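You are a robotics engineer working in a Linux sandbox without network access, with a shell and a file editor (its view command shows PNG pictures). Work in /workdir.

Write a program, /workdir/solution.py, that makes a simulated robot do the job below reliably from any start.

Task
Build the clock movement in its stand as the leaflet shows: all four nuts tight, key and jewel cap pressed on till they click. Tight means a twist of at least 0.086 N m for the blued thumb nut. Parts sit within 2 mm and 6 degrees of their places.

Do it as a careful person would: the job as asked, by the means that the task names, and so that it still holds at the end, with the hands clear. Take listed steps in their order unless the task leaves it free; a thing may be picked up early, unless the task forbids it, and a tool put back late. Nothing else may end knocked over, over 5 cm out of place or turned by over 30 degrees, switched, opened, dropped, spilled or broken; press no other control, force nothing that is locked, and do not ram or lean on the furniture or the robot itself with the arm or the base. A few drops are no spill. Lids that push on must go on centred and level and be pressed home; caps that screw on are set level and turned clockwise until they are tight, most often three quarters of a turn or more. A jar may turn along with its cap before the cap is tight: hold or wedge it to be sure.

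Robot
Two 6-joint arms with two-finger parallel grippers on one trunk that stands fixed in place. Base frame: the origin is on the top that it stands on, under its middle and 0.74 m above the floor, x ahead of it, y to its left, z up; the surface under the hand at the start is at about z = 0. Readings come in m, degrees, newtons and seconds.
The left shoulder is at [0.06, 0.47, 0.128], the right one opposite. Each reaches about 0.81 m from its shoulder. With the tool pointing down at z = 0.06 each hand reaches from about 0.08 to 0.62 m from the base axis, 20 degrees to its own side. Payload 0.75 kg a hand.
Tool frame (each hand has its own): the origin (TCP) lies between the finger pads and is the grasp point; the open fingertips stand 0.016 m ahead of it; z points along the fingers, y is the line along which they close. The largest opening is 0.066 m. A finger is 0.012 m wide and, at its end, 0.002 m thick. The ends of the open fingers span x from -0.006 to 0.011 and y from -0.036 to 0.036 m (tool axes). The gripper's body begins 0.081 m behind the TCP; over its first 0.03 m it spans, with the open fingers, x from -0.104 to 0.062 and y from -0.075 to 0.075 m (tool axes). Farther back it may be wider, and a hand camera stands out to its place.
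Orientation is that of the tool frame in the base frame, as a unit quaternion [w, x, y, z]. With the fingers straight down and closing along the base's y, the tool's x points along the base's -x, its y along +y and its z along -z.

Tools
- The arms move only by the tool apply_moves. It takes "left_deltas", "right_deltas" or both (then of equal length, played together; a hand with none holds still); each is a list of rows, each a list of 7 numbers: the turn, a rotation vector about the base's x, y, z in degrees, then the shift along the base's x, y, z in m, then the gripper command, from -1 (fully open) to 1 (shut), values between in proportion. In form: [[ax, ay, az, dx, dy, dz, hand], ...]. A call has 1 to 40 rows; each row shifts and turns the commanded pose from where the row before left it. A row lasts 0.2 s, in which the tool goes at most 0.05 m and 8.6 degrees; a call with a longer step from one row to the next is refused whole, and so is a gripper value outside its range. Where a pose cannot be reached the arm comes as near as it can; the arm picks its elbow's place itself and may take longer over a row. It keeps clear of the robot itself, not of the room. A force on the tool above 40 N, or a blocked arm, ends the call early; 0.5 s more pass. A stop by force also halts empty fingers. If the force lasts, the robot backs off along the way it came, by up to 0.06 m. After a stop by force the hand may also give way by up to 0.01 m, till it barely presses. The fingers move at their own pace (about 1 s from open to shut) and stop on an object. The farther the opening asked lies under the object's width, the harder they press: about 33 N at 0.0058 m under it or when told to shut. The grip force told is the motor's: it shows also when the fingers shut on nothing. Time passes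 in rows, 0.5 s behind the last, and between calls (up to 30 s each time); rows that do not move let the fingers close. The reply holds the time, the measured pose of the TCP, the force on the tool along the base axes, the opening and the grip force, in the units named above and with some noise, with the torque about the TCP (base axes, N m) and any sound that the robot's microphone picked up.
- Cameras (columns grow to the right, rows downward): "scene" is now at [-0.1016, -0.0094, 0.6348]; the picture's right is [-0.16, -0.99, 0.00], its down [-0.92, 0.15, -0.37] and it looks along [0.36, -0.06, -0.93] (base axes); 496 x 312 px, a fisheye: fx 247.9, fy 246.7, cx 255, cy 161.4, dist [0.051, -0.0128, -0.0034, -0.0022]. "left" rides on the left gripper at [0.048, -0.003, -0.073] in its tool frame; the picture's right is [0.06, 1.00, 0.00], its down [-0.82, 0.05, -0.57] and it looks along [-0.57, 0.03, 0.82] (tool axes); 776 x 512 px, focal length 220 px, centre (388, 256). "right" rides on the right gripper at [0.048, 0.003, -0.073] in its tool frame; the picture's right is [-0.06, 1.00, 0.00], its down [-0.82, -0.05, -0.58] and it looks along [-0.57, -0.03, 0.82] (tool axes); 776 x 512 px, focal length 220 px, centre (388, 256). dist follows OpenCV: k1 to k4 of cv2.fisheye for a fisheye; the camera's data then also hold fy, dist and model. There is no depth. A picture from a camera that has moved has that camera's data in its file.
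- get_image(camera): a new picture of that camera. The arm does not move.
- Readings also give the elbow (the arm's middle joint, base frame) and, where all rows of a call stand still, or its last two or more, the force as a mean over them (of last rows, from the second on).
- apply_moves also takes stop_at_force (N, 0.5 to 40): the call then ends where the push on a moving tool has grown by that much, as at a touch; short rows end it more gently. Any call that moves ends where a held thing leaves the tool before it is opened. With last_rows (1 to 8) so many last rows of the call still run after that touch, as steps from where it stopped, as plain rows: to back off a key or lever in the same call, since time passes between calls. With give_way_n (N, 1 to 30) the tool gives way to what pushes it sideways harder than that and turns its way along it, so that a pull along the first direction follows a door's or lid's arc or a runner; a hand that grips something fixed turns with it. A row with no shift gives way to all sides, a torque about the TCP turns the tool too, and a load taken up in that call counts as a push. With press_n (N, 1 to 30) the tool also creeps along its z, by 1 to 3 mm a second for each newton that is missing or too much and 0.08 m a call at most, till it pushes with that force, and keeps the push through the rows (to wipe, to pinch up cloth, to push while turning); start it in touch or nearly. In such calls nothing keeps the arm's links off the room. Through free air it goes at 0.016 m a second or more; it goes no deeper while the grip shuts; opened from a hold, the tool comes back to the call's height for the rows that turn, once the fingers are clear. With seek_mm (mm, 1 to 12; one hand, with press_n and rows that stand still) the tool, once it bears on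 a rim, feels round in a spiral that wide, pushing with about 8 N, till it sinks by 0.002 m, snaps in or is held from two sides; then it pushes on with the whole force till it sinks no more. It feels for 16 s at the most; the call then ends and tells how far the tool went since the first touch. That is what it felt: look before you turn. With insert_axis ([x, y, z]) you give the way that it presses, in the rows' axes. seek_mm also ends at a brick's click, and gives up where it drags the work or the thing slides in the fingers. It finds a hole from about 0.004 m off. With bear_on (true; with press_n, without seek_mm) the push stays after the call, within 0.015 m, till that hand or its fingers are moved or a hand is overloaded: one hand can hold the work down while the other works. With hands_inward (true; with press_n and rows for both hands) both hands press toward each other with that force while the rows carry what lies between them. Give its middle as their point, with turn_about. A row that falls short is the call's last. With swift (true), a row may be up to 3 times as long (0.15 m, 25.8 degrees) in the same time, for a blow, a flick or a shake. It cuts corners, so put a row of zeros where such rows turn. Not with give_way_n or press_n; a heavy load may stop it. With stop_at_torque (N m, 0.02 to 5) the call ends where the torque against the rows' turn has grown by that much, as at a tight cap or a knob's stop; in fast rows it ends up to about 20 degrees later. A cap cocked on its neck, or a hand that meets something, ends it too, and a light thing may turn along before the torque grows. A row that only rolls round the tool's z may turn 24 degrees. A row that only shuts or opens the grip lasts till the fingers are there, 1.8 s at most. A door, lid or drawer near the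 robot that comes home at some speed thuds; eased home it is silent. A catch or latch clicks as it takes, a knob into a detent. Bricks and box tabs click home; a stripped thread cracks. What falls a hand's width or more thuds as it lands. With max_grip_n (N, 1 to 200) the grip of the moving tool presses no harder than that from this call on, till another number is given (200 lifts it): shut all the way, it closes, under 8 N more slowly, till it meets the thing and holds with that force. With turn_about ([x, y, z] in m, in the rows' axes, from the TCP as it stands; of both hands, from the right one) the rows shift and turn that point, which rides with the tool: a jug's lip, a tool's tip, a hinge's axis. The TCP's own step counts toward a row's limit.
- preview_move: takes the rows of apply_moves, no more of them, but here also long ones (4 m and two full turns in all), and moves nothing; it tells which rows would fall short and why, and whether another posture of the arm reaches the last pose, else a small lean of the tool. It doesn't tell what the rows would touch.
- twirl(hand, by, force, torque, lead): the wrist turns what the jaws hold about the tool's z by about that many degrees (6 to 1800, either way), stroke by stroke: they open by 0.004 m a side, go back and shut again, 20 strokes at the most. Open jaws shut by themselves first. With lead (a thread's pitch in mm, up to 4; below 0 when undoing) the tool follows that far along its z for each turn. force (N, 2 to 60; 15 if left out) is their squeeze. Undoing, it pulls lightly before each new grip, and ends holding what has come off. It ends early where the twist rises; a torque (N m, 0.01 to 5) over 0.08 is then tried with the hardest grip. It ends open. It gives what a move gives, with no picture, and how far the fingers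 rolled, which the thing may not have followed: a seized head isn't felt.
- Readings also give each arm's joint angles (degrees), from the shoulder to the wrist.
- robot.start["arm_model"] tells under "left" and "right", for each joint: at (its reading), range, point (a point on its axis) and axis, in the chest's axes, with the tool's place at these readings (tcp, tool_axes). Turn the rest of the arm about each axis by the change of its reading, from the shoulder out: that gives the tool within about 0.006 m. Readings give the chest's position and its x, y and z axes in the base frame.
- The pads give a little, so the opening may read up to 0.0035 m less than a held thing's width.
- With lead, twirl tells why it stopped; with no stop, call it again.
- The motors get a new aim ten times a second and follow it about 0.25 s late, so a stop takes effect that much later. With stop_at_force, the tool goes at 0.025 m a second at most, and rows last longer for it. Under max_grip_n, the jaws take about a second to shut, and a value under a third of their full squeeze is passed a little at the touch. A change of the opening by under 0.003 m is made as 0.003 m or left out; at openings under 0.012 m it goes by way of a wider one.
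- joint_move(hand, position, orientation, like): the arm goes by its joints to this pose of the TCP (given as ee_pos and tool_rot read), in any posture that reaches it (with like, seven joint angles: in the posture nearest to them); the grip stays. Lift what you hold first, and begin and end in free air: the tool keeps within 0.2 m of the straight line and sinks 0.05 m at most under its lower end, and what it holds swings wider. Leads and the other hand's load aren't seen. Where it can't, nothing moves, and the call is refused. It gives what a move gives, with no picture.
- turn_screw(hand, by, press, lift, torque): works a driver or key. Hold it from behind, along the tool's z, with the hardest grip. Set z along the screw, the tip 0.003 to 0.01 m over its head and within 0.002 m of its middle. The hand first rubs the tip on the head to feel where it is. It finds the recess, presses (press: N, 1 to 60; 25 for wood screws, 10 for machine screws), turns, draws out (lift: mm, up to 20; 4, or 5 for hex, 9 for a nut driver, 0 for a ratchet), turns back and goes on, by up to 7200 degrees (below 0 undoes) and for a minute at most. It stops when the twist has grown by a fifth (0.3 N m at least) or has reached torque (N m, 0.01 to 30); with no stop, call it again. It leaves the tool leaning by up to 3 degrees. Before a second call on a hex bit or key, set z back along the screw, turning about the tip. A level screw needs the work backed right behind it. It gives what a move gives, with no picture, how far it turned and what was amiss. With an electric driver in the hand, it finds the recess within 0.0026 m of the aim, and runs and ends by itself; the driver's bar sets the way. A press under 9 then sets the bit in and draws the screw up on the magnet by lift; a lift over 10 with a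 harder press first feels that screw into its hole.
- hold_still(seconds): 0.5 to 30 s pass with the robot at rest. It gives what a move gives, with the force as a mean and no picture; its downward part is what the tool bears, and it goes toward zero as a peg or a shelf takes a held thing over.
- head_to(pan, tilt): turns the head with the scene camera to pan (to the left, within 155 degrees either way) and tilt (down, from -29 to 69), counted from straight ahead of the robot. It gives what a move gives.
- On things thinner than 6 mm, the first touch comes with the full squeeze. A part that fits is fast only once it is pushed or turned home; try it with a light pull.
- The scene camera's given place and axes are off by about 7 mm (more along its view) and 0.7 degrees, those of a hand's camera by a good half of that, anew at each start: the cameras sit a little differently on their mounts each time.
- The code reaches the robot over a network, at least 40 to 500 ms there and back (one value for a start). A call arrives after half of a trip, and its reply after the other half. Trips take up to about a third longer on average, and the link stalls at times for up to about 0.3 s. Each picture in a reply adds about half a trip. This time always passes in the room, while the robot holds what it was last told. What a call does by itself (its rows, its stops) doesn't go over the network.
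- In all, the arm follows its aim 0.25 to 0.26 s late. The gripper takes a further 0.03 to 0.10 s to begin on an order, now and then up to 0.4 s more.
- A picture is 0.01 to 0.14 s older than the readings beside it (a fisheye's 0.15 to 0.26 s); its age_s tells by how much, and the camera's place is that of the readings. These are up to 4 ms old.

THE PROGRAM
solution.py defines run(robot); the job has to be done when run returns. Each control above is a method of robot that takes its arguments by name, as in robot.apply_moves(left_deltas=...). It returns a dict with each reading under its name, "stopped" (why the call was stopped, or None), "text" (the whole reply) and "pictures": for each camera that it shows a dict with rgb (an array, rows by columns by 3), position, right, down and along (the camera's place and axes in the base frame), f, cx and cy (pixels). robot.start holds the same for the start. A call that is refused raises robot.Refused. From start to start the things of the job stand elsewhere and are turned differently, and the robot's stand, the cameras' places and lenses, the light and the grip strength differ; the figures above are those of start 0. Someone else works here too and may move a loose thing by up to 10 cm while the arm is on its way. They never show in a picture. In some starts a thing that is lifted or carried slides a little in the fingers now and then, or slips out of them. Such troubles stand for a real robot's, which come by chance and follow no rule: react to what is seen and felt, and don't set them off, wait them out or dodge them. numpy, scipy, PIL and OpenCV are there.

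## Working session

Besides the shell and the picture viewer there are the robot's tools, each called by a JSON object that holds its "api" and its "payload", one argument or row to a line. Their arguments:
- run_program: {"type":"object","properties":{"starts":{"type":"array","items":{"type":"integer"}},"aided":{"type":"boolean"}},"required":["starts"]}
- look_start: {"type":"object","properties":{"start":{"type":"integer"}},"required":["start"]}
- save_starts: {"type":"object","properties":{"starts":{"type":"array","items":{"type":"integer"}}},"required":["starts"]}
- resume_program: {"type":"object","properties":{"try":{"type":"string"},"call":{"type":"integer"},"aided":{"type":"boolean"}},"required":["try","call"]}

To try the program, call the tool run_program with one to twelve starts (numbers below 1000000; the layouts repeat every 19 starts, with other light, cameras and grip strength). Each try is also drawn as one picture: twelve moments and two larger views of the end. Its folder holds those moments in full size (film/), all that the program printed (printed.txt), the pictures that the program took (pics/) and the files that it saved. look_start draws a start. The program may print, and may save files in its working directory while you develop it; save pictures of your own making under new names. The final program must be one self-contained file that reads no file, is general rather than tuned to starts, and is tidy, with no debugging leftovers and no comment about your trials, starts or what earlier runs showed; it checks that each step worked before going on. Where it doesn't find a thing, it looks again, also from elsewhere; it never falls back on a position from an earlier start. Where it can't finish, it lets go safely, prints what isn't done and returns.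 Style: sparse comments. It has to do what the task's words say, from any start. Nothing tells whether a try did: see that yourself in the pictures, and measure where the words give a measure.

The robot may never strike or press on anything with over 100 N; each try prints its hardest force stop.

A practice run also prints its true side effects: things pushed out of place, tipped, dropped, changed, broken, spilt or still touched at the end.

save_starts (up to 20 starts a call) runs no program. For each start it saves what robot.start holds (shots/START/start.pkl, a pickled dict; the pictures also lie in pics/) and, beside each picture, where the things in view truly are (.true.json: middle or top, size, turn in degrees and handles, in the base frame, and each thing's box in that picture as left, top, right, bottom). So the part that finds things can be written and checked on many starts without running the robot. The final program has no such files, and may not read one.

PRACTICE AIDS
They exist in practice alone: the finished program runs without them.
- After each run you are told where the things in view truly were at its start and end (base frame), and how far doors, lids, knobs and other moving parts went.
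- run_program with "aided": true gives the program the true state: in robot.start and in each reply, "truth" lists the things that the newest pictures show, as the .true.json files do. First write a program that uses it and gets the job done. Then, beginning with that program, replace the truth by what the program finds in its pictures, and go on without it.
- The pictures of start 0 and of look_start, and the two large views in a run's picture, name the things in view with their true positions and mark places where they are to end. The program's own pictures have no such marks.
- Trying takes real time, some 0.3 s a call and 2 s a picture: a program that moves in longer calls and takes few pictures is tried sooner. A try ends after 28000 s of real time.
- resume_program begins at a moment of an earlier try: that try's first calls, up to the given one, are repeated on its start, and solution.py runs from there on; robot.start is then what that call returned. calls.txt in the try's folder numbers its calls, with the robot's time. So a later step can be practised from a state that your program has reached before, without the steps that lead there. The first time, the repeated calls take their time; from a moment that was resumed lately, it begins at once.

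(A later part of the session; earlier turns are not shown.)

```bash
cd /workdir; cat src/d_shapes.py src/f_plan.py
```

```text
PLATE_TOP = 24.0
ARBOR = (-50.2, 0.0)
PINS = [(-22.0, 0.0), (2.66, 0.0), (24.3, 0.0), (43.45, 0.0), (62.5, 0.0)]
STUDS = [(x, y) for x in (-50.2, 13.5) for y in (-33.1, 33.1)]
FINGER_OUTLINE = [(-25.2, 6.6, -50), (-1.6, 0, 15.2), (7.3, 0.1, 15.5), (8.2, 1.7, 15.5), (17.2, 21.2, -29),
                  (25.5, 19, -38), (25.5, 200, -38)]


def finger_shape(width):
    shape = Shape(1.3)
    for side in (-1, 1):
        for a, b, outward in (((6.4, 0.11, 15.43), (-0.7, 0.01, 15.22), (0, -side, 0)),
                              ((-2.3, 0.2, 13.2), (-22.9, 5.96, -43.5), (0, -side, 0)),
                              ((8.5, 2.27, 14.04), (15.03, 16.49, -18.23), (1, 0, 0))):
            shape.line(*[(x, side * (width / 2 + y), z) for x, y, z in (a, b)], outward, sign=-1)
    return shape


def plate_shape(pins=True):
    shape, long, wide, corner = Shape(2.0), 78, 42, 8.2
    for k in (-1, 1):
        shape.line((corner - long, k * wide, 0), (long - corner, k * wide, 0), (0, k, 0), sign=1)
        shape.line((k * long, corner - wide, 0), (k * long, wide - corner, 0), (k, 0, 0), sign=1)
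        shape.line((-80, k * 49.85, -5), (80, k * 49.85, -5), (0, k, 0), weight=0.5)
        shape.line((k * 87.75, -44, -5), (k * 87.75, 44, -5), (k, 0, 0), weight=0.5)
    for (i, j), start in zip(((1, 1), (-1, 1), (-1, -1), (1, -1)), (0, 90, 180, 270)):
        shape.ring(corner, 0, (i * (long - corner), j * (wide - corner)), (start, start + 90), sign=1)
    posts = [(ARBOR, 2.25, 62, 1.45), (PINS[4], 1.27, 57.7, 0.7)]
    posts += [(at, 1.27, 43.1, 0.7) for at in PINS[:4]] + [(at, 2.25, 53, 1.6) for at in STUDS]
    for at, radius, height, tip in posts * pins:
        shape.wall(radius, 1, 38, at).ring(radius, 0, at, sign=-1).ring(tip, height, at, weight=2)
        shape.solid(radius, 0, height - 1.5, at).solid(tip, 0, height, at)
    return shape


def tube(shape, radius, z0, z1, bore=0.0, foot=0.5):
    shape.wall(radius, z0 + 0.3, z1 - 0.3).solid(radius, z0, z1).ring(radius, z1)
    if foot:
        shape.ring(radius, z0, weight=foot)
    if bore:
        shape.ring(bore, z1, sign=-1, weight=2, face=UP)
    return shape


def barrel_shape():
    shape = tube(tube(Shape(1.5), 4.97, 16.1, 20, 2.6), 20.8, 3.4, 16.1)
    return shape.ring(23.4, 3.4, weight=0.4).solid(23.4, 0.8, 3.4).underside(3.9, (5, 0), (19.6, 0.8), (23.4, 0.8))


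def wheel_shape(level, outer, inner):
    shape = tube(Shape(1.0), 3.55, level + 1, 37, 1.41, foot=0).ring(outer, level, weight=0.4)
    shape.ring(inner, level, face=UP).underside(1.41, (inner, level - 2)).solid(outer, level - 2, level, bore=inner)
    shape.ring(5.66, level, weight=0.5).solid(5.4, level - 2, level)
    return shape.wall(4.4, 1, level - 4, weight=0.7).solid(4.4, 0, level - 2).ring(4.4, 0, weight=0.3)


def anchor_shape():
    shape = Shape(0.8).wall(3.87, 0.3, 36.7, weight=0.5).ring(3.87, 0, weight=0.5).ring(3.87, 37)
    shape.solid(3.87, 0, 37).ring(1.48, 37, sign=-1, weight=2)
    for k in (-1, 1):
        knees = np.array([(-0.05, 3.8 * k), (-4.97, 11.78 * k), (-12.98, 14.08 * k)])
        for a, b in zip(knees, knees[1:]):
            bar(shape, a, b, 1.49, 29.9, 32, 0.8)
    return shape


def bar(shape, a, b, half, z0, z1, trim):
    a, b = np.array(a, float), np.array(b, float)
    along = np.r_[unit(b - a), 0]
    for out in (np.cross(UP, along), np.cross(along, UP)):
        for z, weight in ((z1, 1), (z0, 0.5)):
            shape.line(np.r_[a, z] + out * half + along * trim, np.r_[b, z] + out * half - along * trim, out, weight=weight)
    for t in np.linspace(0, 1, int(norm(b - a) / half * 1.2) + 2):
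        shape.solid(half, z0, z1, a + (b - a) * t)


def pillar_shape():
    shape = Shape(1.0).wall(4.75, 5, 15).wall(4.75, 23, 33).wall(5.55, 18, 20).solid(4.75, 0, 35)
    shape.ring(5.45, 37.5).wall(5.45, 35, 37.5).solid(5.45, 35, 37.5, bore=3.6).ring(3.43, 38, sign=-1, weight=1.5, face=UP)
    return shape.ring(5.45, 0.5).wall(5.45, 0.5, 3).solid(5.45, 0.5, 3).ring(3.43, 0, sign=-1, weight=1.5, face=-UP)


def bridge_shape(plain, jewelled, bars):
    shape = Shape(1.2)
    for at in plain + jewelled:
        shape.ring(6.8, 5, at).ring(6.8, 0, at, weight=0.5).solid(6.8, 0, 5, at)
        if at in plain:
            shape.ring(2.85, 5, at, weight=1.5).underside(4.05, at=at)
        else:
            shape.ring(3.7, 5, at, weight=1.5).ring(1.94, 5, at, sign=-1).underside(3.1, at=at)
    for a, b in bars:
        bar(shape, a, b, 4.85, 0, 4.6, 6)
    return shape


def nut_shape():
    shape = tube(Shape(1.0), 9, 3.9, 11, 2.77, foot=0.4).solid(6, 0, 3.9).wall(6, 0.3, 3.6, face=-UP)
    return shape.underside(3.3, (6, 0), (6, 3.9), (9, 3.9))


def ratchet_shape():
    return tube(Shape(1.0), 6.44, 3.6, 8, 2.64).ring(14.5, 3.6).ring(14.5, 0.7).solid(14.5, 0.7, 3.6).underside(3.7, (6.2, 0))


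def balance_shape():
    shape = tube(Shape(1.0), 4.24, 6, 9, 1.52, foot=0).solid(4.24, 0, 9).solid(16.04, 3, 6.1, bore=13.2)
    return shape.ring(16.04, 6.1).ring(13.2, 6.1).ring(16.04, 3, weight=0.6).underside(3.0, (13.2, 3), (4.24, 0), (16.04, 3))


def cap_shape():
    return tube(Shape(0.8), 5.5, 0, 7.66, foot=0.6).ring(2.73, 8, weight=1.5).underside(2.4)


def key_shape():
    shape = Shape(1.0).wall(4.74, 0.3, 16).solid(4.74, 0, 16).ring(4.74, 0).ring(3.87, 20.1, weight=0.7).solid(3.87, 0, 20.1)
    for at in ((-12.65, 22.2), (12.65, 22.2)):
        shape.solid(9.25, -1.8, 1.8, at, upright=True)
        for k in (-1, 1):
            shape.ring(9.25, 1.8 * k, at, upright=True)
    return shape


class Kind:
    """A kind of part. Grips are (fingertips' place, width, cost), seats are (x, y, z, top of the pin)."""

    def __init__(self, name, shape, grips, seats, period=0, headings=None, entry=3.0, crown=0.0):
        self.name, self.shape, self.grips, self.seats, self.period = name, shape, grips, seats, period
        self.headings, self.entry, self.crown = headings or range(0, 360, 15), entry, crown
        self.cloud = shape.cloud()
        self.height = self.cloud[:, 2].max()
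        self.middle = np.array([0, 0, self.height / 2])
        self.radius = np.hypot(*self.cloud[:, :2].T).max()
        self.spins = range(0, 360, period or 15)


def wheel_kind(name, pin, level, outer, inner, tips):
    return Kind(name, wheel_shape(level, outer, inner), [((0, 0, tips), 7, 0)], [(*PINS[pin], 0, 43.1)])


PLATE, PLATE_RIM = plate_shape(), plate_shape(False)
ENDS, JEWELS = [(0, -33.1), (0, 33.1)], [(x - 13.5, 0) for x, _ in PINS]
SPOKES = [((0, 0), end) for end in ENDS]
BAR_GRIPS = [((0, y, 1.5), 9.7, 0) for y in (-17, 17)]
BARREL = Kind("spring barrel", barrel_shape(), [((0, 0, 7), 41.6, 0)], [(*ARBOR, 0, 62)])
LARGE = wheel_kind("large wheel", 0, 19.55, 20.05, 17.16, 28)
MEDIUM = wheel_kind("medium wheel", 1, 23.6, 17, 14.16, 29.5)
SMALL = wheel_kind("small wheel", 2, 27.65, 14.5, 11.63, 32)
ESCAPE = wheel_kind("escape wheel", 3, 31.65, 10.35, 8.07, 34.3)
ANCHOR = Kind("pallet anchor", anchor_shape(), [((0, 0, 34.6), 7.7, 0), ((0, 0, 20), 7.7, 2)], [(*PINS[4], 0, 57.7)], 360)
PILLAR = Kind("pillar", pillar_shape(), [((0, 0, 28), 10, 0)], [(*at, 0, 53) for at in STUDS])
CROSS = Kind("cross bridge", bridge_shape(ENDS, JEWELS, SPOKES + [JEWELS[:2], JEWELS[2:4], JEWELS[3:]]), BAR_GRIPS,
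             [(13.5, 0, 38, 57.7)], 360, (90, 270), 7.5)
STRAIGHT = Kind("straight bridge", bridge_shape(ENDS + [(0, 0)], [], SPOKES), BAR_GRIPS, [(*ARBOR, 38, 62)], 180, (90, 270), 12)
NUT = Kind("thumb nut", nut_shape(), [((0, 0, 6), 18.5, 0)], [(*at, 43, 53) for at in STUDS], entry=2.5)
BALANCE = Kind("balance wheel", balance_shape(), [((0, 0, 2.2), 32, 0), ((0, 0, 3.5), 32, 0.7)], [(*PINS[4], 43, 57.7)])
RATCHET = Kind("ratchet wheel", ratchet_shape(), [((0, 0, 5.4), 12.9, 0)], [(*ARBOR, 43, 62)])
CAP = Kind("jewel cap", cap_shape(), [((0, 0, 3.5), 11.5, 0)], [(*PINS[4], 53.3, 57.7)], entry=1.5, crown=8)
KEY = Kind("winding key", key_shape(), [((0, 0, 11), 9.5, 0), ((0, 0, 4.5), 9.5, 0.5)], [(*ARBOR, 51, 62)], 180, (0, 90, 180, 270), crown=20.1)
UNDERSIDE_GRIPS = {BARREL: [((0, 0, 7), 46.8, 0)], ANCHOR: [((0, 0, 12), 7.7, 0)], NUT: [((0, 0, 8), 18.5, 0)],
                   CROSS: [((0, y, 3.3), 9.7, 0) for y in (-17, 17)], BALANCE: [((0, 0, 6.5), 32, 0)],
                   RATCHET: [((0, 0, 4.5), 29, 0)], CAP: [((0, 0, 4.5), 11.5, 0)],
                   **{wheel: [((0, 0, 8), 8.8, 0)] for wheel in (LARGE, MEDIUM, SMALL, ESCAPE)}}
REVERSIBLE = (PILLAR, STRAIGHT)
ORDER = [BARREL, LARGE, MEDIUM, SMALL, ESCAPE, ANCHOR, PILLAR, CROSS, STRAIGHT, NUT, BALANCE, RATCHET, CAP, KEY]
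TIP = np.array([2.9, 0.0, 15.3])
PITCHES = (-62, -55, -45, -35, -22, -10, 0, 10, 20, 32, 42, 55)
UNDERHAND = [sign * pitch for pitch in range(70, 181, 10) for sign in (1, -1)]
PLAYS = ((14, 0), (8, 0.8))
MAP_ORIGIN, MAP_SIZE = np.array([-150, -700]), np.array([950, 1400])


def cells(points):
    at = np.clip(points[..., :2] - MAP_ORIGIN + 0.5, 0, MAP_SIZE - 1).astype(int)
    return at[..., 0], at[..., 1]


def stamp(heights, points):
    np.maximum.at(heights, cells(points), points[:, 2])
    return heights


def widened(heights, margin):
    return cv2.dilate(heights, cv2.getStructuringElement(cv2.MORPH_ELLIPSE, (2 * margin + 1,) * 2))


def box_points(low, high, step):
    axes = [np.linspace(a, b, int((b - a) / step) + 2) for a, b in zip(low, high)]
    points = np.array(list(itertools.product(*axes)))
    return points[((points == low) | (points == high)).any(1)]


@functools.lru_cache(None)
def finger_points(width):
    slices = [box_points((-1.6 - 0.3 * back, 0.1 * back, 15.3 - back),
                         (7.6 + 0.22 * back, min(1.7 + 0.44 * back, 28), 15.3 - back), 3 + back / 6)
              for back in (0, 2, 4, 7, 10, 14, 18, 24, 30, 38, 46, 56, 70)]
    one = np.unique(np.vstack(slices), axis=0) + [0, width / 2, 0]
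    return np.vstack([one, one * [1, -1, 1]])


BODY = np.vstack([box_points(*corners, 14) for corners in (
    ((-28, -75, -100), (28, 75, -81)), ((36, -14, -100), (62, 14, -73)), ((-104, -25, -150), (-40, 25, -85)),
    ((-35, -35, -220), (35, 35, -150)))])
KNUCKLES = box_points((-28, -75, -90), (28, 75, -90), 30)
STAND = np.vstack([PLATE.cloud(), box_points((-88, -50, 0), (88, 50, 0), 0.7)])


class Part:
    """One loose part."""

    def __init__(self, kind, where):
        self.kind, self.pose, self.merit, self.usual = kind, where, 0.5, True

    @property
    def middle(self):
        return apply(self.pose, self.kind.middle)

    @property
    def tilt(self):
        return angle_between(self.pose[:3, 2], UP)

    def cloud(self):
        return apply(self.pose, self.kind.cloud)

    def squared(self):
        """Its pose, with a round part spun so that its y lies level and a reversible one counted as right way up."""
        if self.kind in REVERSIBLE and self.tilt > 90:
            return Part(self.kind, self.pose @ pose(rot_y(180), 2 * self.kind.middle)).squared()
        if self.kind.period:
            return self.pose
        return pose(rot_z(heading(self.pose[:3, 2]) * (self.tilt > 3)) @ rot_y(self.tilt * (self.tilt > 3)), self.pose[:3, 3])


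class Room:
    """Height maps that tell how freely the hand can come down to a pose."""

    def __init__(self, heights):
        self.maps = [widened(heights, margin) for margin in (1, 3, 6, 10)]

    def crowding(self, tool, width, play):
        """0 where there is plenty of room, more where it is tight, None where the hand would touch, open or shut."""
        fingers, shut, body = apply(tool, finger_points(round(width + play))), finger_points(round(width)), apply(tool, BODY)
        free, free_shut = self.margins(fingers), self.margins(apply(tool, shut[shut[:, 2] < 3]))
        above = (body[:, 2] - self.maps[3][cells(body)]).min()
        if not free or not free_shut or above < 4:
            return None
        return (0, 4, 1.2, 0.3, 0)[free] + 3 * (free_shut == 1) + 2 * max(0, 1 - above / 15)

    def margins(self, points):
        at = cells(points)
        return sum((points[:, 2] - heights[at]).min() > 0.8 for heights in self.maps)


def clearance(tool, width, heights):
    fingers = apply(tool, finger_points(round(width)))
    return (fingers[:, 2] - heights[cells(fingers)]).min()


class Grasp:
    """A way to hold a kind of part: the tool's pose in the part's frame."""

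    def __init__(self, grip, yaw, pitch):
        self.point, self.width, self.cost = np.array(grip[0], float), grip[1], grip[2] + abs(pitch - 10) / 20 + 2 * (pitch > 40)
        axes = hand_axes(yaw, pitch)
        self.tool, self.yaw, self.pitch = pose(axes, self.point - axes @ TIP), yaw, pitch


def strain(arm, tool, rise=0.0):
    """How awkward a pose and the way up from it are for the arm; None if out of reach."""
    cost = 0.0
    for where in (tool, shifted(tool, UP * rise)):
        q = joints_for(arm.side, where, 590)
        if q is None or q[4] < 15:
            return None
        span = norm(where[:3, 3] - 200 * where[:3, 2] - shoulder(arm.side))
        cost = max(cost, max(0, span - 540) / 40 + max(0, 35 - q[4]) / 10 + (q[3] / 70) ** 2 + (q[5] / 170) ** 4)
    elbow_room = np.hypot(*(apply(tool, KNUCKLES) - shoulder(arm.side))[:, :2].T).min()
    return cost + max(0, 136 - elbow_room) / 2 if elbow_room > 105 else None


def standoffs(arm, tool):
    """For a hand that leans back so far that its fingers hide the plate, the poses nearby from which it shows."""
    turned = rot_z(heading(tool[:3, 2]))
    tools = [shifted(tool, turned @ (x, y, 15)) for x, y in ((-85, 0), (-115, 55), (-115, -55), (-90, 75), (-90, -75))]
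    return [tool for tool in tools if joints_for(arm.side, tool, 592) is not None]


class Site:
    """A part at a pose among other things, and the cost of holding it there."""

    def __init__(self, where, room, rise, cloud=np.zeros((0, 3)), topples=False):
        self.pose, self.room, self.rise, self.topples = where, room, rise, topples
        self.own = stamp(np.full(MAP_SIZE, -99, np.float32), cloud)

    def cost(self, arm, grasp, spin=0):
        tool = self.pose @ pose(rot_z(spin)) @ grasp.tool
        effort = strain(arm, tool, self.rise) if tool[2, 2] < -0.42 else None
        if effort is not None:
            for play, extra in PLAYS:
                crowding = self.room.crowding(tool, grasp.width, play)
                if crowding is not None and clearance(tool, grasp.width + play, self.own) > 0:
                    grazing = np.clip(3 - clearance(tool, grasp.width + 4, self.own), 0, 3)
                    if self.topples:
                        grazing = 3 * grazing + np.clip(6 - clearance(tool, grasp.width + play, self.own), 0, 3)
                    yield effort + crowding + extra + grazing, play, spin

    def best(self, arm, grasp, spins=(0,)):
        """The least cost with its play of the fingers and its spin of the part."""
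        return min((option for spin in spins for option in self.cost(arm, grasp, spin)), default=(np.inf, 0, 0))


class Plan:
    def __init__(self, arm, grasp, take, put, where):
        self.arm, self.grasp, self.cost = arm, grasp, grasp.cost + take[0] + put[0]
        self.opening, self.release = grasp.width + take[1], grasp.width + put[1]
        self.goal, self.spin = where, put[2]
        self.blind = grasp.pitch < -30

    def sees_plate(self, rise):
        return not self.blind or standoffs(self.arm, shifted(self.goal @ pose(rot_z(self.spin)) @ self.grasp.tool, UP * rise))


def takes(arms, kind, source, grips, pitches):
    """The grasps that suit a site; of a round part, only the best heading for each grip and pitch."""
    for arm, grip, pitch in itertools.product(arms, grips, pitches):
        grasps = [Grasp(grip, yaw, pitch) for yaw in kind.headings]
        options = sorted(((source.best(arm, grasp), grasp) for grasp in grasps), key=lambda option: option[0])
        for take, grasp in options if kind.period else options[:1]:
            if take[0] < np.inf:
                yield arm, grasp, take


def plans(options, goal, spins):
    """The ways to bring a part to a site with one of these takes, cheapest first."""
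    found = [Plan(arm, grasp, take, goal.best(arm, grasp, spins), goal.pose) for arm, grasp, take in options]
    return sorted((plan for plan in found if plan.cost < np.inf), key=lambda plan: plan.cost)


def laid(kind, axes, spot, level):
    """The pose in which a part so turned has its middle over the spot and rests on the level."""
    points = kind.cloud @ axes.T
    middle = (points.min(0) + points.max(0)) / 2
    return pose(axes, (spot[0] - middle[0], spot[1] - middle[1], level - points[:, 2].min()))


def righting_plans(options, kind, room, spot):
    """The ways to let a part go over a spot as nearly upright as the hand can lean, best first."""
    found = []
    for (arm, grasp, take), yaw, lean in itertools.product(options, (-45, 0, 45), range(-60, 71, 10)):
        axes = hand_axes(heading(spot - shoulder(arm.side)) + yaw, lean) @ grasp.tool[:3, :3].T
        for drop in (0, 8, 16, 24):
            where = laid(kind, axes, spot, drop)
            effort = strain(arm, where @ grasp.tool, 50)
            crowding = effort is not None and room.crowding(where @ grasp.tool, grasp.width, 14)
            if crowding is not None and effort is not None:
                cost = effort + crowding + drop / 8 + angle_between(axes[:, 2], UP) / 3
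                found.append(Plan(arm, grasp, (take[0] - grasp.cost, *take[1:]), (cost, 14, 0), where))
                break
    return sorted(found, key=lambda plan: plan.cost)
```

```bash
cd /workdir; cat src/g_recog.py src/h_bench.py src/i_scout.py
```

```text
REST_TOP = 18.0
FAINT, FAIR, SURE = 0.2, 0.38, 0.5
USUAL, FALLEN, PROPPED = range(3)
QUICK, THOROUGH = (0.6, 0.43), (0.7, 0.7, 0.5)
BRIDGES, AIRY = (CROSS, STRAIGHT), (LARGE, MEDIUM, SMALL, ESCAPE, ANCHOR, STRAIGHT, RATCHET)
FLIP_MARGINS = {BARREL: 0.02, CROSS: 0.05, NUT: -0.12, BALANCE: 0.02, RATCHET: 0.02, CAP: -0.12}
TINTS = {BARREL: (0.14, 0), LARGE: (0.3, 0), MEDIUM: (0.32, 0), SMALL: (0.32, 0), ANCHOR: (0, 0.18), PILLAR: (0.72, 0),
         NUT: (0, 0.75), BALANCE: (0.01, 0.07), CAP: (0, 0.72), KEY: (0.72, 0)}


@functools.lru_cache(None)
def resting_ways(kind):
    """The rotations in which a kind of part can lie on a level top."""
    solids = kind.shape.solids
    middles = np.array([np.array([x, y, (z0 + z1) / 2])[[0, 2, 1] if upright else [0, 1, 2]] for x, y, _, _, z0, z1, upright in solids])
    centre = np.average(middles, 0, (solids[:, 2] ** 2 - solids[:, 3].clip(0) ** 2) * (solids[:, 5] - solids[:, 4]))
    hull = ConvexHull(kind.cloud)
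    corners, ways = kind.cloud[hull.vertices] - centre, []
    downs = hull.equations[:, :3]
    if not kind.period:
        downs = np.c_[np.hypot(downs[:, 0], downs[:, 1]), 0 * downs[:, 0], downs[:, 2]]
    heights = (downs @ corners.T).max(1)
    for down, height in sorted(zip(downs, heights), key=lambda pair: pair[1]):
        way = swing(down + [1e-4, 0, 0], -UP)
        twins = [down, down * [-1, -1, 1]] if kind.period == 180 else [down]
        rocked = [rot_y(k) @ way for k in (-3, 3)] + [turn(np.array(k) * 2) @ way for k in itertools.product((-1, 1), (-1, 0, 1), (0,)) if kind.period]
        if all((corners @ -other[2]).max() > height for other in rocked) and \
                all(angle_between(twin, -other[2]) > 12 for twin in twins for other in ways):
            ways.append(way)
    return ways


def attitudes(kind, stage):
    """Rotations to try when looking for a part: as it usually stands, as it may have fallen, or propped up anyhow."""
    if stage == USUAL:
        way = rot_x(90) if kind is KEY else np.eye(3)
        return [rot_z(yaw) @ way for yaw in range(0, 360 if kind is KEY else kind.period, 10) or [0]]
    if stage == FALLEN:
        ways = resting_ways(kind) + [rot_y(tilt) for tilt in (15, 32) if not kind.period]
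        ways += [turn(18 * rot_z(side)[0]) @ rot_x(90) for side in range(0, 360, 90) if kind is KEY]
    elif kind.period:
        ways = [rot_y(tilt) @ rot_z(spin) for tilt in range(12, 180, 13) for spin in range(0, kind.period, 45 if abs(tilt - 90) > 60 else 30)]
    else:
        ways = [rot_y(tilt) for tilt in range(45, 180, 12)]
    return [rot_z(yaw) @ way for way in ways for yaw in (range(0, 360, 15) if kind.period or abs(way[2, 2]) < 0.99 else [0])]


def best_views(views, spot, count=4):
    ranked = []
    for view in views:
        uv = view.project(spot + lattice(12, 12) + UP * 14)
        far = norm(view.pose[:3, 3] - spot)
        if far < 380 and view.clear(uv).mean() > 0.7:
            at = uv.clip(0, view.size - 1).astype(int)
            ranked.append((far + 150 * (view.trust[at[:, 1], at[:, 0]] == 0).mean(), len(ranked), view))
    return [view for *_, view in sorted(ranked)[:count]]


def off_colour(kind, stuff, slack):
    """How far the shares of brass and blue among these pixels are from the kind's."""
    shares = [(stuff == material).sum() / max(len(stuff), 1) for material in (BRASS, BLUE)]
    return np.maximum(np.abs(np.sqrt(shares) - np.sqrt(TINTS.get(kind, (0, 0)))) - slack, 0).sum()


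def merit(part, views):
    """How well a part's edges, outline and colours agree with the views; about 0.5 to 0.8 for a true one."""
    scores, weights = [0.0], [0.01]
    for view in views:
        found = fit(part.kind.shape, [view], part.pose, spread(0.3, (2, 2, 0.5)), reaches=(3.5, 2.5, 1.5, 1.5))
        window, mask = silhouette(view, apply(found.pose, part.kind.cloud))
        odd, inner = view.odd[window], (mask > 0) & (view.materials[window] != UNSEEN)
        outer = (cv2.dilate(mask, np.ones((13, 13))) > cv2.dilate(mask, np.ones((7, 7)))) & (view.trust[window] > 0)
        if found.seen > 0.15 and view.clear(view.project(part.cloud()[::9])).mean() > 0.7:
            spill = odd[outer].sum() / (outer.sum() + 5) - 0.12 * (part.kind in BRIDGES)
            empty = max((0.55 if part.kind in AIRY else 0.85) - odd[inner].mean(), 0)
            scores.append(found.score - 0.6 * max(spill, 0) - 0.7 * empty - off_colour(part.kind, view.materials[window][inner], 0.17))
            weights.append(norm(view.pose[:3, 3] - part.middle) ** -2 * 1e4)
    return np.average(scores, weights=weights)


def filling(kind, views, where, offsets):
    """How much of the part, shifted by each of the offsets, falls on pixels that show some unknown thing."""
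    points, shares = apply(where, kind.cloud[::len(kind.cloud) // 40]), []
    for view in views:
        moved = view.project(where[:3, 3] + offsets) - view.project(where[:3, 3])
        u, v = np.int32(view.project(points) + moved[:, None]).clip(0, view.size - 1).T
        shares.append((view.odd[v, u] & (view.trust[v, u] > 0)).mean(0))
    return np.mean(shares, 0)


def match(kind, views, spot, levels, stage):
    """The part of this kind that fits best near a spot."""
    def fitted(where):
        prior = spread((0.5, 0.5, 6), (5, 5, 1)) if stage == USUAL else spread(6, (5, 5, 2.5))
        part = Part(kind, fit(kind.shape, views, where, prior).pose)
        part.merit, part.usual = merit(part, views) - 0.02 * stage - 0.03 * (part.tilt > 150), stage == USUAL
        return part

    offsets, by_edges, by_bulk = lattice(9 + kind.radius / 2.5, 1.5), [], []
    for axes, level in itertools.product(attitudes(kind, stage), levels):
        where = laid(kind, axes, spot, level)
        for some in (views[:3], views[:1]) if stage == USUAL and not kind.period else (views[:3],):
            scores = scan(kind.shape, some, where, offsets)
            by_edges.append((scores.max(), shifted(where, offsets[scores.argmax()])))
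        if stage != USUAL:
            scores += 0.4 * filling(kind, some, where, offsets)
            by_bulk.append((scores.max(), shifted(where, offsets[scores.argmax()])))
    parts = [fitted(where) for starts in (by_edges, by_bulk) for _, where in sorted(starts, key=lambda start: -start[0])[:(2, 5, 20)[stage]]]
    chance = np.random.default_rng(0)
    for _ in range((0, 0, 8)[stage]):
        for part in sorted(parts, key=lambda part: -part.merit)[:6]:
            step = chance.normal(size=6) * (9, 9, 9, 2, 2, 2)
            where = part.pose @ pose(rot_x(180), 2 * kind.middle) if chance.random() < 0.2 else part.pose
            parts.append(fitted(nudged(where @ pose(None, kind.middle), step) @ pose(None, -kind.middle)))
    return max(parts, key=lambda part: part.merit)


def matches(layout, spot, kinds, stage):
    views = best_views(layout.views, spot)
    floor, stuff = layout.level(spot + lattice(8 if stage == USUAL else 20, 8)), [np.zeros(0)]
    for view in views:
        near = covered(view, spot + box_points((-10, -10, floor.min()), (10, 10, 36), 40))
        stuff.append(view.materials[near & view.odd & (view.trust > 0)])
    stuff = np.concatenate(stuff)
    parts = [match(kind, views, spot, {*floor, *[REST_TOP] * (kind in BRIDGES and bool(floor.max()))}, stage)
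             for kind in kinds if len(stuff) > 12 * len(views) * kind.radius / 5 > 0 and off_colour(kind, stuff, 0.38) == 0]
    return [part for part in parts if part.middle[2] > PLATE_TOP - 5 or not layout.taken[coarse_cells(part.middle)]]


def overturned(part, views):
    """The best fit of a flat-lying part the other way up."""
    shape, offsets, fits = part.kind.shape, lattice(3.2, 0.8), []
    for rise in (-3, 0, 3):
        where = shifted(part.pose @ pose(rot_x(180), 2 * part.kind.middle), UP * rise)
        fits.append(fit(shape, views, shifted(where, offsets[scan(shape, views, where, offsets).argmax()]), spread((1, 1, 4), (10, 10, 2))))
    return max(fits, key=lambda found: found.score)


def overlap(a, b):
    return norm((a.middle - b.middle)[:2]) < max(0.7 * max(a.kind.radius, b.kind.radius), 9) + 8 * (max(a.tilt, b.tilt) > 40)


def covers(parts, spot):
    return any(np.hypot(*(part.cloud() - spot)[:, :2].T).min() < 9 for part in parts)


def assign(candidates, wanted):
    """The best choice of candidates for the wanted kinds, with no two in one place."""
    groups = []
    for part in sorted((part for part in candidates if part.merit > FAINT), key=lambda part: -part.merit):
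        home = next((group for group in groups if overlap(part, group[0])), None)
        groups.append([part]) if home is None else home.append(part)
    table = [[next((part for part in group if part.kind is kind), None) for kind in wanted] for group in groups]
    gains = np.reshape([[part.merit - FAINT if part else 0 for part in row] for row in table], (len(groups), len(wanted)))
    return [table[i][j] for i, j in zip(*linear_sum_assignment(gains, maximize=True)) if table[i][j]]


def recognise(layout, wanted, spots, bars):
    """Finds the wanted parts among the spots, trying each further stage for those that are under its bar."""
    candidates = []
    for (stage, bar), spot in itertools.product(enumerate(bars), spots):
        sure = [part for part in assign(candidates, wanted) if part.merit > bar]
        kinds = [kind for kind in ORDER if wanted.count(kind) > sum(part.kind is kind for part in sure)]
        if kinds and not covers(sure, spot):
            candidates += matches(layout, spot, kinds, stage)
    return assign(candidates, wanted)
STILL = np.zeros(6)
TRAVEL, CARRY = 165.0, 105.0
HAND = np.vstack([BODY, finger_points(66)[::3], finger_points(0)[::3]])


def aimed(arm, point, axes, distance, row=140):
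    """The tool's pose that shows a point at this distance and picture row."""
    ray = arm.lens[:3, :3] @ unit([0, (row - 256) / 220, 1])
    return pose(axes, np.array(point, float) - axes @ (arm.lens[:3, 3] + distance * ray))


def assembly(steps):
    """The plate's shape with these parts on their seats."""
    shape = PLATE
    for kind, seat in steps:
        shape = shape.joined(kind.shape, seat[:3], 0.5 * (kind in (*BRIDGES, NUT)))
    return shape


class Bench:
    """Both arms, their calibration and the plate."""

    def __init__(self, robot):
        self.robot = robot
        self.arms = [Arm(robot, name, self.take) for name in ("right", "left")]
        self.calibration = Calibration(self.arms)
        self.done, self.built, self.works, self.sounds = [], PLATE, STAND, ""
        self.parts, self.ground = [], fine(FIXED)

    def take(self, reply):
        self.sounds += str(reply.get("heard") or "")
        for arm in self.arms:
            arm.take(reply)

    @property
    def plate(self):
        return self.calibration.plate

    @property
    def clicked(self):
        return "snap" in self.sounds or "click" in self.sounds

    def other(self, arm):
        return self.arms[arm is self.arms[0]]

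    def park(self, arm):
        home = pose(hand_axes(40 * arm.side), (290, -340 * arm.side, 230))
        if norm(gap(home, arm.tool)[3:]) > 40:
            self.travel(arm, home)

    def heights(self, without=None, ground=None):
        heights = stamp((self.ground if ground is None else ground).copy(), apply(self.plate, self.works))
        for part in self.parts:
            if part is not without:
                stamp(heights, part.cloud())
        return heights

    def headroom(self):
        """A function that tells how far a hand at a pose is above everything near it."""
        heights = cv2.dilate(self.heights(), np.ones((31, 31)))

        def above(tool):
            points = apply(tool, HAND)
            return (points[:, 2] - heights[cells(points)]).min()
        return above

    def travel(self, arm, target, level=TRAVEL, margin=10, speed=40):
        """Rises, crosses over on a way that is free and comes down on the target."""
        here, above, routes = arm.tool, self.headroom(), []
        for detour, top in itertools.product((False, True), np.arange(level, 260, 25)):
            rise, sink = ([arm.raised(tool, z) for z in np.arange(top, tool[2, 3] + 5, -25)] for tool in (here, target))
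            via = [pose(hand_axes(55 * arm.side), (240, -190 * arm.side, top))] * detour
            stops = [(rise + [here])[0], *via, (sink + [target])[0]]
            crossing = [tool for leg in zip(stops, stops[1:]) for tool in arm.arc(*leg)]
            tight = sum(above(tool) < margin for tool in crossing)
            routes.append((tight + 1.5 * detour, len(routes), [*rise[::-1], *crossing, *sink[1:], target]))
            if not tight:
                break
        return arm.go(*min(routes)[2], speed=speed, within=14)

    def look(self, arm):
        arm.rows([STILL] * 2)
        return arm.look()

    def see_plate(self, view):
        expected = self.calibration.expected(view)
        doubt = np.sqrt(np.diag(np.linalg.inv(expected))[3:].sum())
        prior, starts = expected / 25, [self.plate]
        if doubt > 2:
            offsets, rough = lattice(min(3 * doubt, 60), 1.5), []
            for yaw, rise in itertools.product(*[(0,) if doubt < 8 else (-1, 0, 1)] * 2):
                where = nudged(self.plate, np.array([0, 0, 3.5 * yaw, 0, 0, 9 * rise]))
                scores = scan(PLATE_RIM, [view], where, offsets)
                rough.append((scores.max(), shifted(where, offsets[scores.argmax()])))
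            for _, where in sorted(rough, key=lambda pair: -pair[0])[:3]:
                starts += [where, fit(PLATE_RIM, [view], where, prior, self.plate, (10, 7, 5, 3, 2)).pose]
        found = max((fit(self.built, [view], where, prior, self.plate) for where in starts), key=lambda f: f.score)
        return found, prior

    def learn_from(self, view):
        """Improves the calibration and returns the plate's pose as this view has it, or None."""
        found, prior = self.see_plate(view)
        if found.score < 0.38 or found.seen < 0.1:
            return None
        seen = inverse(view.pose) @ found.pose
        self.calibration.add_plate(view, found, prior)
        self.calibration.solve()
        return view.arm.place(view).pose @ seen

    def plate_looks(self, arm):
        middle = self.plate[:3, 3] + UP * 10
        ahead = heading(middle - shoulder(arm.side))
        for yaw, pitch, roll, distance, row in itertools.product((-70, -35, 0, 35, 70), (-15, 5, 25, 40), (-20, 0, 20),
                                                                 (150, 190, 240), (100, 150)):
            tool = aimed(arm, middle, hand_axes(ahead + yaw, pitch, roll), distance, row)
            q = joints_for(arm.side, tool, 585)
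            if q is not None and q[4] > 25 and abs(q[3]) < 70 and tool[2, 3] > 125 and (tool @ arm.lens)[2, 3] > 135:
                yield tool

    def find_plate(self, arm, guesses=()):
        self.park(self.other(arm))
        for pan, tilt in ((0, 66), (20, 55), (-20, 55)):
            self.park(arm)
            self.take(self.robot.head_to(pan=pan, tilt=tilt))
            for guess in [*guesses, *plate_guesses(self.robot.get_image(camera="scene")["pictures"]["scene"])]:
                middle = guess[:3, 3]
                if not self.travel(arm, aimed(arm, middle, hand_axes(heading(middle - shoulder(arm.side)) - 40 * arm.side, 20), 210, 125)):
                    continue
                view, scores = self.look(arm), []
                ways = [guess @ pose(rot_z(half)) for half in (0, 180)]
                for way in ways:
                    self.calibration.restart(way)
                    scores.append(self.see_plate(view)[0].score)
                self.calibration.restart(ways[np.argmax(scores)])
                if self.learn_from(view) is not None:
                    return
        raise Unfinished("the plate was not found")

    def calibrate(self):
        """Learns the arms' errors and the plate's pose; returns the views it took."""
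        views = []
        for arm in self.arms:
            self.park(arm)
            for _ in range(2):
                self.calibration.add_fingers(self.look(arm))
                self.calibration.solve()
        self.calibration.commit()
        self.find_plate(self.arms[0])
        for arm in self.arms:
            self.park(self.other(arm))
            looks, good = list(self.plate_looks(arm)), 0
            looks.sort(key=lambda tool: abs(tool[2, 3] - 170) + 200 * abs(tool[2, 2] + 0.92))
            for attempt in range(min(20, len(looks))):
                gains = [self.calibration.gain(arm, tool) for tool in (looks if good else looks[:1])]
                if self.travel(arm, looks.pop(int(np.argmax(gains))), 140):
                    view = self.look(arm)
                    views.append(view)
                    good += self.learn_from(view) is not None
                    if good < 4:
                        self.calibration.add_fingers(view)
                if good == 9:
                    break
            if good < 4:
                raise Unfinished(f"the {arm.name} arm could not be calibrated")
            arm.mat = mat_colour([view for view in views if view.arm is arm])
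        self.calibration.solve()
        self.calibration.commit()
        return [view.arm.place(view) for view in views]


class Unfinished(Exception):
    pass


class Mishap(Exception):
    pass


class Surprise(Mishap):
    """A part lies otherwise than it was thought to; its pose has been put right."""
class Scout(Bench):
    """Finding the loose parts."""

    layout = None

    def viewpoint(self, arm, spot, height, swivel, above):
        away = spot - shoulder(arm.side)
        for pitch in (20, 32, 5, -10, 42) if norm(away[:2]) > 230 else (-10, -20, 5):
            tool = aimed(arm, spot, hand_axes(heading(away) + swivel, pitch), height / np.cos(np.radians(pitch)), 105)
            for lift in (0, 25, 50):
                lifted = shifted(tool, UP * lift)
                q = joints_for(arm.side, lifted, 585)
                if q is not None and q[4] > 15 and above(lifted) > 25 and lifted[2, 3] > 80:
                    return lifted
        return None

    def look_at(self, sights, height):
        """Takes a picture of each (spot, swivel of the hand) with the nearer arm that can."""
        above, poses, views = self.headroom(), {arm: [] for arm in self.arms}, []
        for spot, swivel in sights:
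            for arm in sorted(self.arms, key=lambda arm: arm.side * spot[1]):
                tool = self.viewpoint(arm, spot * [1, 1, 0], height, swivel * arm.side, above)
                if tool is not None:
                    poses[arm].append(tool)
                    break
        for arm in sorted(self.arms, key=lambda arm: abs(arm.tool[1, 3])):
            while poses[arm]:
                self.park(self.other(arm))
                nearest = np.argmin([norm(gap(tool, arm.tool)) for tool in poses[arm]])
                if self.travel(arm, poses[arm].pop(nearest), 125):
                    views.append(self.look(arm))
        return views

    def bench_sights(self, turn_no):
        """Spots all over the bench; each further round looks from elsewhere."""
        swivel, shift = ((0, 0), (50, 45), (-50, -35))[turn_no % 3]
        spots = [np.array([x, y, 0]) for x in np.linspace(85, self.plate[0, 3] + 205, 4) - max(shift, 0) * 0.5
                 for y in np.linspace(-420, 420, 8) + shift]
        spots = [spot for spot in spots if min(norm((spot - shoulder(side))[:2]) for side in (1, -1)) > 190]
        spots += [shoulder(side) + rot_z(side * angle)[:, 0] * 155 for side in (1, -1) for angle in (5, 38, 70, 100)]
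        return [(spot, swivel) for spot in spots]

    def identify(self, layout, wanted, bar=FAIR):
        """Adds the wanted parts that the layout shows, after a closer look at the doubtful ones."""
        wanted, spots = list(wanted), layout.spots()
        for _ in range(3):
            found = recognise(layout, wanted, spots, QUICK)
            sure = [part for part in found if part.merit > SURE and part.usual]
            doubts = [part.middle * [1, 1, 0] for part in found if part not in sure]
            doubts += [spot for spot in spots if len(found) < len(wanted) and not covers(found, spot)][:3]
            for view in self.look_at(itertools.product(doubts, (-35, 35)), 150):
                layout.add(view)
            for part in sure:
                wanted.remove(part.kind)
            closer = [part for part in recognise(layout, wanted, doubts, THOROUGH) if part.merit > bar]
            note('identify', len(spots), len(sure), [(p.kind.name, p.middle.round(), round(p.tilt), round(p.merit, 2)) for p in found if p not in sure], '->',
                 [(p.kind.name, p.middle.round(), round(p.tilt), round(p.merit, 2)) for p in closer])
            for part in closer:
                wanted.remove(part.kind)
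            for part in sure + closer:
                self.parts.append(part)
                layout.explain(part)
            if not wanted or not doubts:
                break
            spots = [spot for spot in layout.spots() if all(norm(spot - doubt) > 15 for doubt in doubts)]

    def survey(self, wanted, turn_no, views, bar):
        """Maps the whole bench and finds all the wanted parts anew."""
        layout = Layout([*views, *self.look_at(self.bench_sights(turn_no), 195)], self.plate)
        self.parts, self.ground = [], layout.bare()
        self.identify(layout, wanted, bar)
        self.ground, self.layout = layout.ground(), layout
        layout.views = []

    def search(self, wanted, near):
        """Looks for parts round a place, among the known ones."""
        sights = [(near, 0)] + [(near + rot_z(angle)[:, 0] * 85, swivel) for angle, swivel in zip(range(0, 360, 72), (30, -30) * 3)]
        layout = Layout(self.look_at(sights, 185), self.plate, self.layout)
        for part in self.parts:
            layout.explain(part)
        self.identify(layout, wanted)
```

```bash
cd /workdir; cat src/a_geom.py src/c_arm.py; cat /tmp/f5.py
```

```text
import contextlib
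import copy
import functools
import itertools

import cv2
import numpy as np
from scipy.optimize import linear_sum_assignment
from scipy.spatial import ConvexHull
from scipy.spatial.transform import Rotation

UP = np.array([0.0, 0.0, 1.0])
DOWN = np.diag([-1.0, 1.0, -1.0])


def unit(v):
    v = np.asarray(v, float)
    return v / np.maximum(np.linalg.norm(v, axis=-1, keepdims=True), 1e-12)


def norm(v):
    return float(np.linalg.norm(v))


def wrap(angle, period=360.0):
    return (angle + period / 2) % period - period / 2


def turn(degrees):
    return cv2.Rodrigues(np.radians(np.asarray(degrees, float)))[0]


def turn_of(matrix):
    return Rotation.from_matrix(matrix[:3, :3]).as_rotvec(degrees=True)


def rot_x(a):
    c, s = np.cos(np.radians(a)), np.sin(np.radians(a))
    return np.array([[1, 0, 0], [0, c, -s], [0, s, c]])


def rot_y(a):
    c, s = np.cos(np.radians(a)), np.sin(np.radians(a))
    return np.array([[c, 0, s], [0, 1, 0], [-s, 0, c]])


def rot_z(a):
    c, s = np.cos(np.radians(a)), np.sin(np.radians(a))
    return np.array([[c, -s, 0], [s, c, 0], [0, 0, 1]])


def pose(rotation=None, position=(0, 0, 0)):
    t = np.eye(4)
    if rotation is not None:
        t[:3, :3] = rotation
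    t[:3, 3] = position
    return t


def inverse(t):
    return pose(t[:3, :3].T, -t[:3, :3].T @ t[:3, 3])


def apply(t, points):
    return np.asarray(points, float) @ t[:3, :3].T + t[:3, 3]


def nudged(t, step):
    """Turns a pose about its own origin by step[:3] (degrees) and shifts it by step[3:]."""
    return pose(turn(step[:3]) @ t[:3, :3], t[:3, 3] + step[3:])


def shifted(t, offset):
    return pose(t[:3, :3], t[:3, 3] + offset)


def gap(a, b):
    """The step that nudges pose b onto pose a."""
    return np.r_[turn_of(a[:3, :3] @ b[:3, :3].T), a[:3, 3] - b[:3, 3]]


def heading(v):
    return float(np.degrees(np.arctan2(v[1], v[0])))


def angle_between(a, b):
    return float(np.degrees(np.arccos(np.clip(unit(a) @ unit(b), -1, 1))))


def swing(a, b):
    """The smallest rotation that takes direction a to direction b."""
    return turn(unit(np.cross(a, b)) * angle_between(a, b))


def both_halves(axes):
    """Applies a rotation to both halves of a step."""
    return np.kron(np.eye(2), axes[:3, :3])


def lever(arm):
    """Carries a step over to a point that lies arm away."""
    carry = np.eye(6)
    carry[3:, :3] = np.radians(np.cross(np.eye(3), arm)).T
    return carry
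JOINT_LOW = np.array([-170, -100, 8, -170, 8, -170])
JOINT_HIGH = np.array([170, 66, 172, 170, 122, 170])
LENS = {side: pose(Rotation.from_matrix([[-0.06 * side, -0.8163, -0.5745], [0.9982, -0.049 * side, -0.0344 * side],
                                         [0, -0.5755, 0.8178]]).as_matrix(), (47.8, 2.87 * side, -73.1))
        for side in (1, -1)}


def shoulder(side):
    return np.array([60.0, -470.0 * side, 128.0])


def chain(side, q):
    """The tool's pose for six joint angles, with each joint's axis and a point on it."""
    top = shoulder(side)
    base = rot_z(side * q[0])
    upper = base @ rot_y(q[1])
    elbow = top + upper @ [60, 0, 300]
    fore = upper @ rot_y(q[2] - 90)
    wrist = elbow + fore[:, 0] * 300
    rolled = fore @ rot_x(side * q[3])
    hand = rolled @ rot_y(q[4]) @ rot_x(side * q[5])
    axes = np.array([side * UP, base[:, 1], base[:, 1], side * fore[:, 0], rolled[:, 1], side * hand[:, 0]])
    tool = pose(np.c_[-hand[:, 2], hand[:, 1], hand[:, 0]], wrist + 200 * hand[:, 0])
    return tool, axes, np.array([top, top, elbow, wrist, wrist, wrist])


def forward(side, q):
    return chain(side, q)[0]


def joints_for(side, tool, longest=598.0):
    """Joint angles that reach a tool pose with the elbow up, or None."""
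    x, y, z = tool[:3, 3] - 200 * tool[:3, 2] - shoulder(side)
    out, upper = np.hypot(x, y), np.hypot(60, 300)
    span = np.hypot(out, z)
    if not 190 < span < longest:
        return None
    rise = np.arctan2(z, out) + np.arccos((upper ** 2 + span ** 2 - 300 ** 2) / (2 * upper * span))
    dip = np.degrees(np.arctan2(upper * np.sin(rise) - z, out - upper * np.cos(rise)))
    swivel, lean = heading((x, y)), np.degrees(np.arctan2(300, 60) - rise)
    hand = (rot_z(swivel) @ rot_y(dip)).T @ np.c_[tool[:3, 2], tool[:3, 1], -tool[:3, 0]]
    q = np.array([side * swivel, lean, dip + 90 - lean, side * heading((-hand[2, 0], hand[1, 0])),
                  np.degrees(np.arccos(np.clip(hand[0, 0], -1, 1))), side * heading((hand[0, 2], hand[0, 1]))])
    return q if np.all((q > JOINT_LOW) & (q < JOINT_HIGH)) else None


def hand_axes(yaw, pitch=0.0, roll=0.0):
    """Tool axes with the fingers leaning by pitch toward the heading yaw and the camera behind them."""
    return rot_z(yaw) @ rot_y(-pitch) @ rot_x(roll) @ DOWN


class Arm:
    """One arm, moved and read in calibrated coordinates (mm, degrees)."""

    def __init__(self, robot, name, on_reply):
        self.robot, self.name, self.on_reply = robot, name, on_reply
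        self.side = 1 if name == "right" else -1
        self.errors = np.zeros(12)
        self.grip, self.bias, self.looks = -1.0, np.zeros(3), 0
        self.take(robot.start)
        self.axis = -UP

    def take(self, reply):
        w, x, y, z = reply[self.name + "_tool_rot"]
        self.read = pose(Rotation.from_quat([x, y, z, w]).as_matrix(), np.array(reply[self.name + "_ee_pos"]) * 1000)
        self.q = np.delete(reply[self.name + "_joint angles"], 2).astype(float)
        self.width = reply[self.name + "_width"] * 1000
        self.force = np.array(reply[self.name + "_force"])
        self.torque = np.array(reply[self.name + "_torque"])
        self.stopped, self.text = reply.get("stopped"), reply.get("text", "")

    def correction(self, q):
        return forward(self.side, q + self.errors[:6]) @ inverse(forward(self.side, q))

    @property
    def mount_error(self):
        return pose(turn(self.errors[6:9]), self.errors[9:])

    @property
    def lens(self):
        return LENS[self.side] @ self.mount_error

    @property
    def tool(self):
        return self.correction(self.q) @ shifted(self.read, self.bias)

    def place(self, view):
        view.pose = self.correction(view.q) @ view.read @ self.mount_error
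        return view

    def as_read(self, target):
        q = joints_for(self.side, target, 605)
        return shifted(inverse(self.correction(self.q if q is None else q - self.errors[:6])) @ target, -self.bias)

    def call(self, control, **arguments):
        self.on_reply(getattr(self.robot, control)(**arguments))

    def rows(self, steps, **options):
        for first in range(0, len(steps), 40):
            rows = [[*map(float, s[:3]), *(float(v) / 1000 for v in s[3:]), self.grip] for s in steps[first:first + 40]]
            self.call("apply_moves", **{self.name + "_deltas": rows}, **options)
            for step in steps[first:first + 40]:
                self.axis = turn(step[:3]) @ self.axis
            if self.stopped or angle_between(self.axis, self.read[:3, 2]) > 6:
                self.axis = self.read[:3, 2]
            if self.stopped:
                return False
        return True

    def steps_through(self, targets, speed=30.0, turning=8.0):
        steps, last = [], self.read
        for target in map(self.as_read, targets):
            step = gap(target, last)
            n = int(max(norm(step[:3]) / turning, norm(step[3:]) / speed)) + 1
            steps += [step / n] * n
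            last = target
        return steps

    def line(self, *targets, speed=30.0, rest=0, **options):
        return self.rows(self.steps_through(targets, speed) + [np.zeros(6)] * rest, **options)

    def go(self, *targets, speed=30.0, within=7.0):
        """Follows the targets and makes up for the slack that the joints have on the way."""
        free = self.line(*targets, speed=speed)
        for _ in range(2):
            if free and norm(gap(targets[-1], self.tool)[3:]) > within:
                free = self.line(targets[-1], speed=min(speed, 10))
        return free and norm(gap(targets[-1], self.tool)[3:]) < 25

    def lift(self, height, speed=8.0):
        return self.go(self.raised(self.tool, self.tool[2, 3] + height), speed=speed, within=max(height / 3, 4))

    def arc(self, begin, end):
        """Poses along a joint-space path that sinks no lower than its lower end."""
        first, last = (joints_for(self.side, tool, 605) for tool in (begin, end))
        if last is None:
            return [end]
        first = self.q + self.errors[:6] if first is None else first
        n, floor = int(np.abs(last - first).max() / 4) + 1, min(begin[2, 3], end[2, 3])
        path = [forward(self.side, first + (last - first) * (k + 1) / n) for k in range(n)]
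        return [self.raised(tool, floor) for tool in path]

    def raised(self, tool, level):
        """The pose lifted to at least this level, leaning outward as far as the reach demands."""
        if tool[2, 3] >= level:
            return tool
        hinge = unit(np.cross(tool[:3, 3] - shoulder(self.side), UP))
        for lean in range(0, 45, 3):
            lifted = nudged(tool, np.r_[hinge * lean, 0, 0, level - tool[2, 3]])
            if joints_for(self.side, lifted, 588) is not None:
                return lifted
        return shifted(tool, UP * (level - tool[2, 3]))

    def roll(self, angle, pace=22.0, **options):
        """Turns about the commanded tool axis, so that only the last joint moves."""
        n = int(abs(angle) / pace) + 1
        return self.rows([np.r_[self.axis * angle / n, 0, 0, 0]] * n, **options)

    def true_axis(self, angles):
        """Rolls through these joint angles and learns the commanded axis from the tool's wobble."""
        seen = []
        for angle in angles:
            self.roll(self.side * (angle - self.q[5]))
            seen.append(self.read[:3, :3])
        terms = np.vstack([np.c_[np.eye(2), axes[:2, :2]] for axes in seen])
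        wobble = np.linalg.lstsq(terms, np.concatenate([axes[:2, 2] for axes in seen]), rcond=None)[0][2:]
        self.axis = unit(self.axis + seen[-1][:, :2] @ wobble)

    def centre(self, point, aside=0.7, level=1.6):
        for _ in range(10):
            miss = point - self.tool[:3, 3]
            if norm(miss[:2]) < aside and abs(miss[2]) < level:
                break
            self.rows([np.r_[0, 0, 0, miss * [0.6, 0.6, 0.9]], np.zeros(6)])

    def set_opening(self, width, **options):
        self.grip = float(np.clip(1 - width / 33, -1, 1))
        self.rows([np.zeros(6)], **options)

    def look(self):
        view = View(self.robot.get_image(camera=self.name)["pictures"][self.name])
        return self.adopt(view)

    def adopt(self, view):
        view.arm, view.q, view.width = self, self.q, self.width
        view.mask_fingers(self.lens, self.width)
        self.looks += 1
        told = (view.read @ inverse(LENS[self.side]))[:3, 3] - self.read[:3, 3]
        self.bias = self.bias + (told - self.bias) / min(self.looks, 4)
        return self.place(view)
import sys,re;sys.path.insert(0,'/workdir/dev');sys.path.insert(0,'/tmp')
from f4 import *
from scipy.spatial import cKDTree
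KN={k.name:k for k in ORDER}
def evidence(shape,views,where,rival):
    total=count=1e-6
    for view in views:
        keep,_,uv,normal,weight=view.outline(shape,where);others=view.outline(shape,rival)[2]
        if not len(keep) or not len(others): continue
        own=weight*(cKDTree(others).query(uv)[0]>1.5)
        offset,clarity=view.nearest_edges(uv,normal,shape.rows[keep,11],1.5)
        total+=(own*clarity*np.exp(-(offset/.8)**2)).sum();count+=own.sum()
    return total/count
res={}
for run in sys.argv[1:]:
    L=logof(run);lines=[l for l in open(f'/workdir/runs/{run}/notes.txt') if 'flipped' not in l]
    for i,l in enumerate(lines[:-2]):
        m=re.match(r'\[\d+s (\d+)p \d+m\] (.*) at \[(.*?)\] tilt (\d+) .*',l)
        if not m or m[2] not in KN: continue
        kind=KN[m[2]]
        if kind not in (BARREL,CROSS,NUT,BALANCE,RATCHET,CAP,LARGE,STRAIGHT) or 60<int(m[4])<120 or 'sight' not in lines[i+1] or 'sight' not in lines[i+2]: continue
        n=int(re.match(r'\[\d+s (\d+)p',lines[i+2])[1]);views=[view_of(L[k-1]) for k in (n-1,n)];mid=np.array(m[3].split(),float);t=int(m[4])
        tr=[x['tilt'] for k in (n,n-1) for x in L[k-1]['truth'] or [] if all(w in x['name'] for w in kind.name.split()) and norm(np.array(x['centre'])*1000-mid)<16]
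        f=locate(kind,views,mid,[t if 3<t<177 else round(t/180)*180]);g=overturned(Part(kind,f.pose),views)
        u,d=(f,g) if t<90 else (g,f)
        e=evidence(kind.shape,views,u.pose,d.pose)-evidence(kind.shape,views,d.pose,u.pose)
        res.setdefault(kind.name,[]).append(('?' if not tr else 'U' if tr[0]<90 else 'D',round(u.score-d.score,2),round(e,2),f'{run[2]}_{run[9:]}:{n}'))
for k,v in res.items():
    print(k)
    for c in 'UD?':
        w=sorted((x for x in v if x[0]==c),key=lambda x:x[2])
        if w: print('  ',c,len(w),' '.join(f'{x[1]}/{x[2]}'+(f'@{x[3]}' if c!='U' and x[2]<.15 or x[2]<.05 else '') for x in (w if c!='U' else w[:5]+w[-1:])))
```

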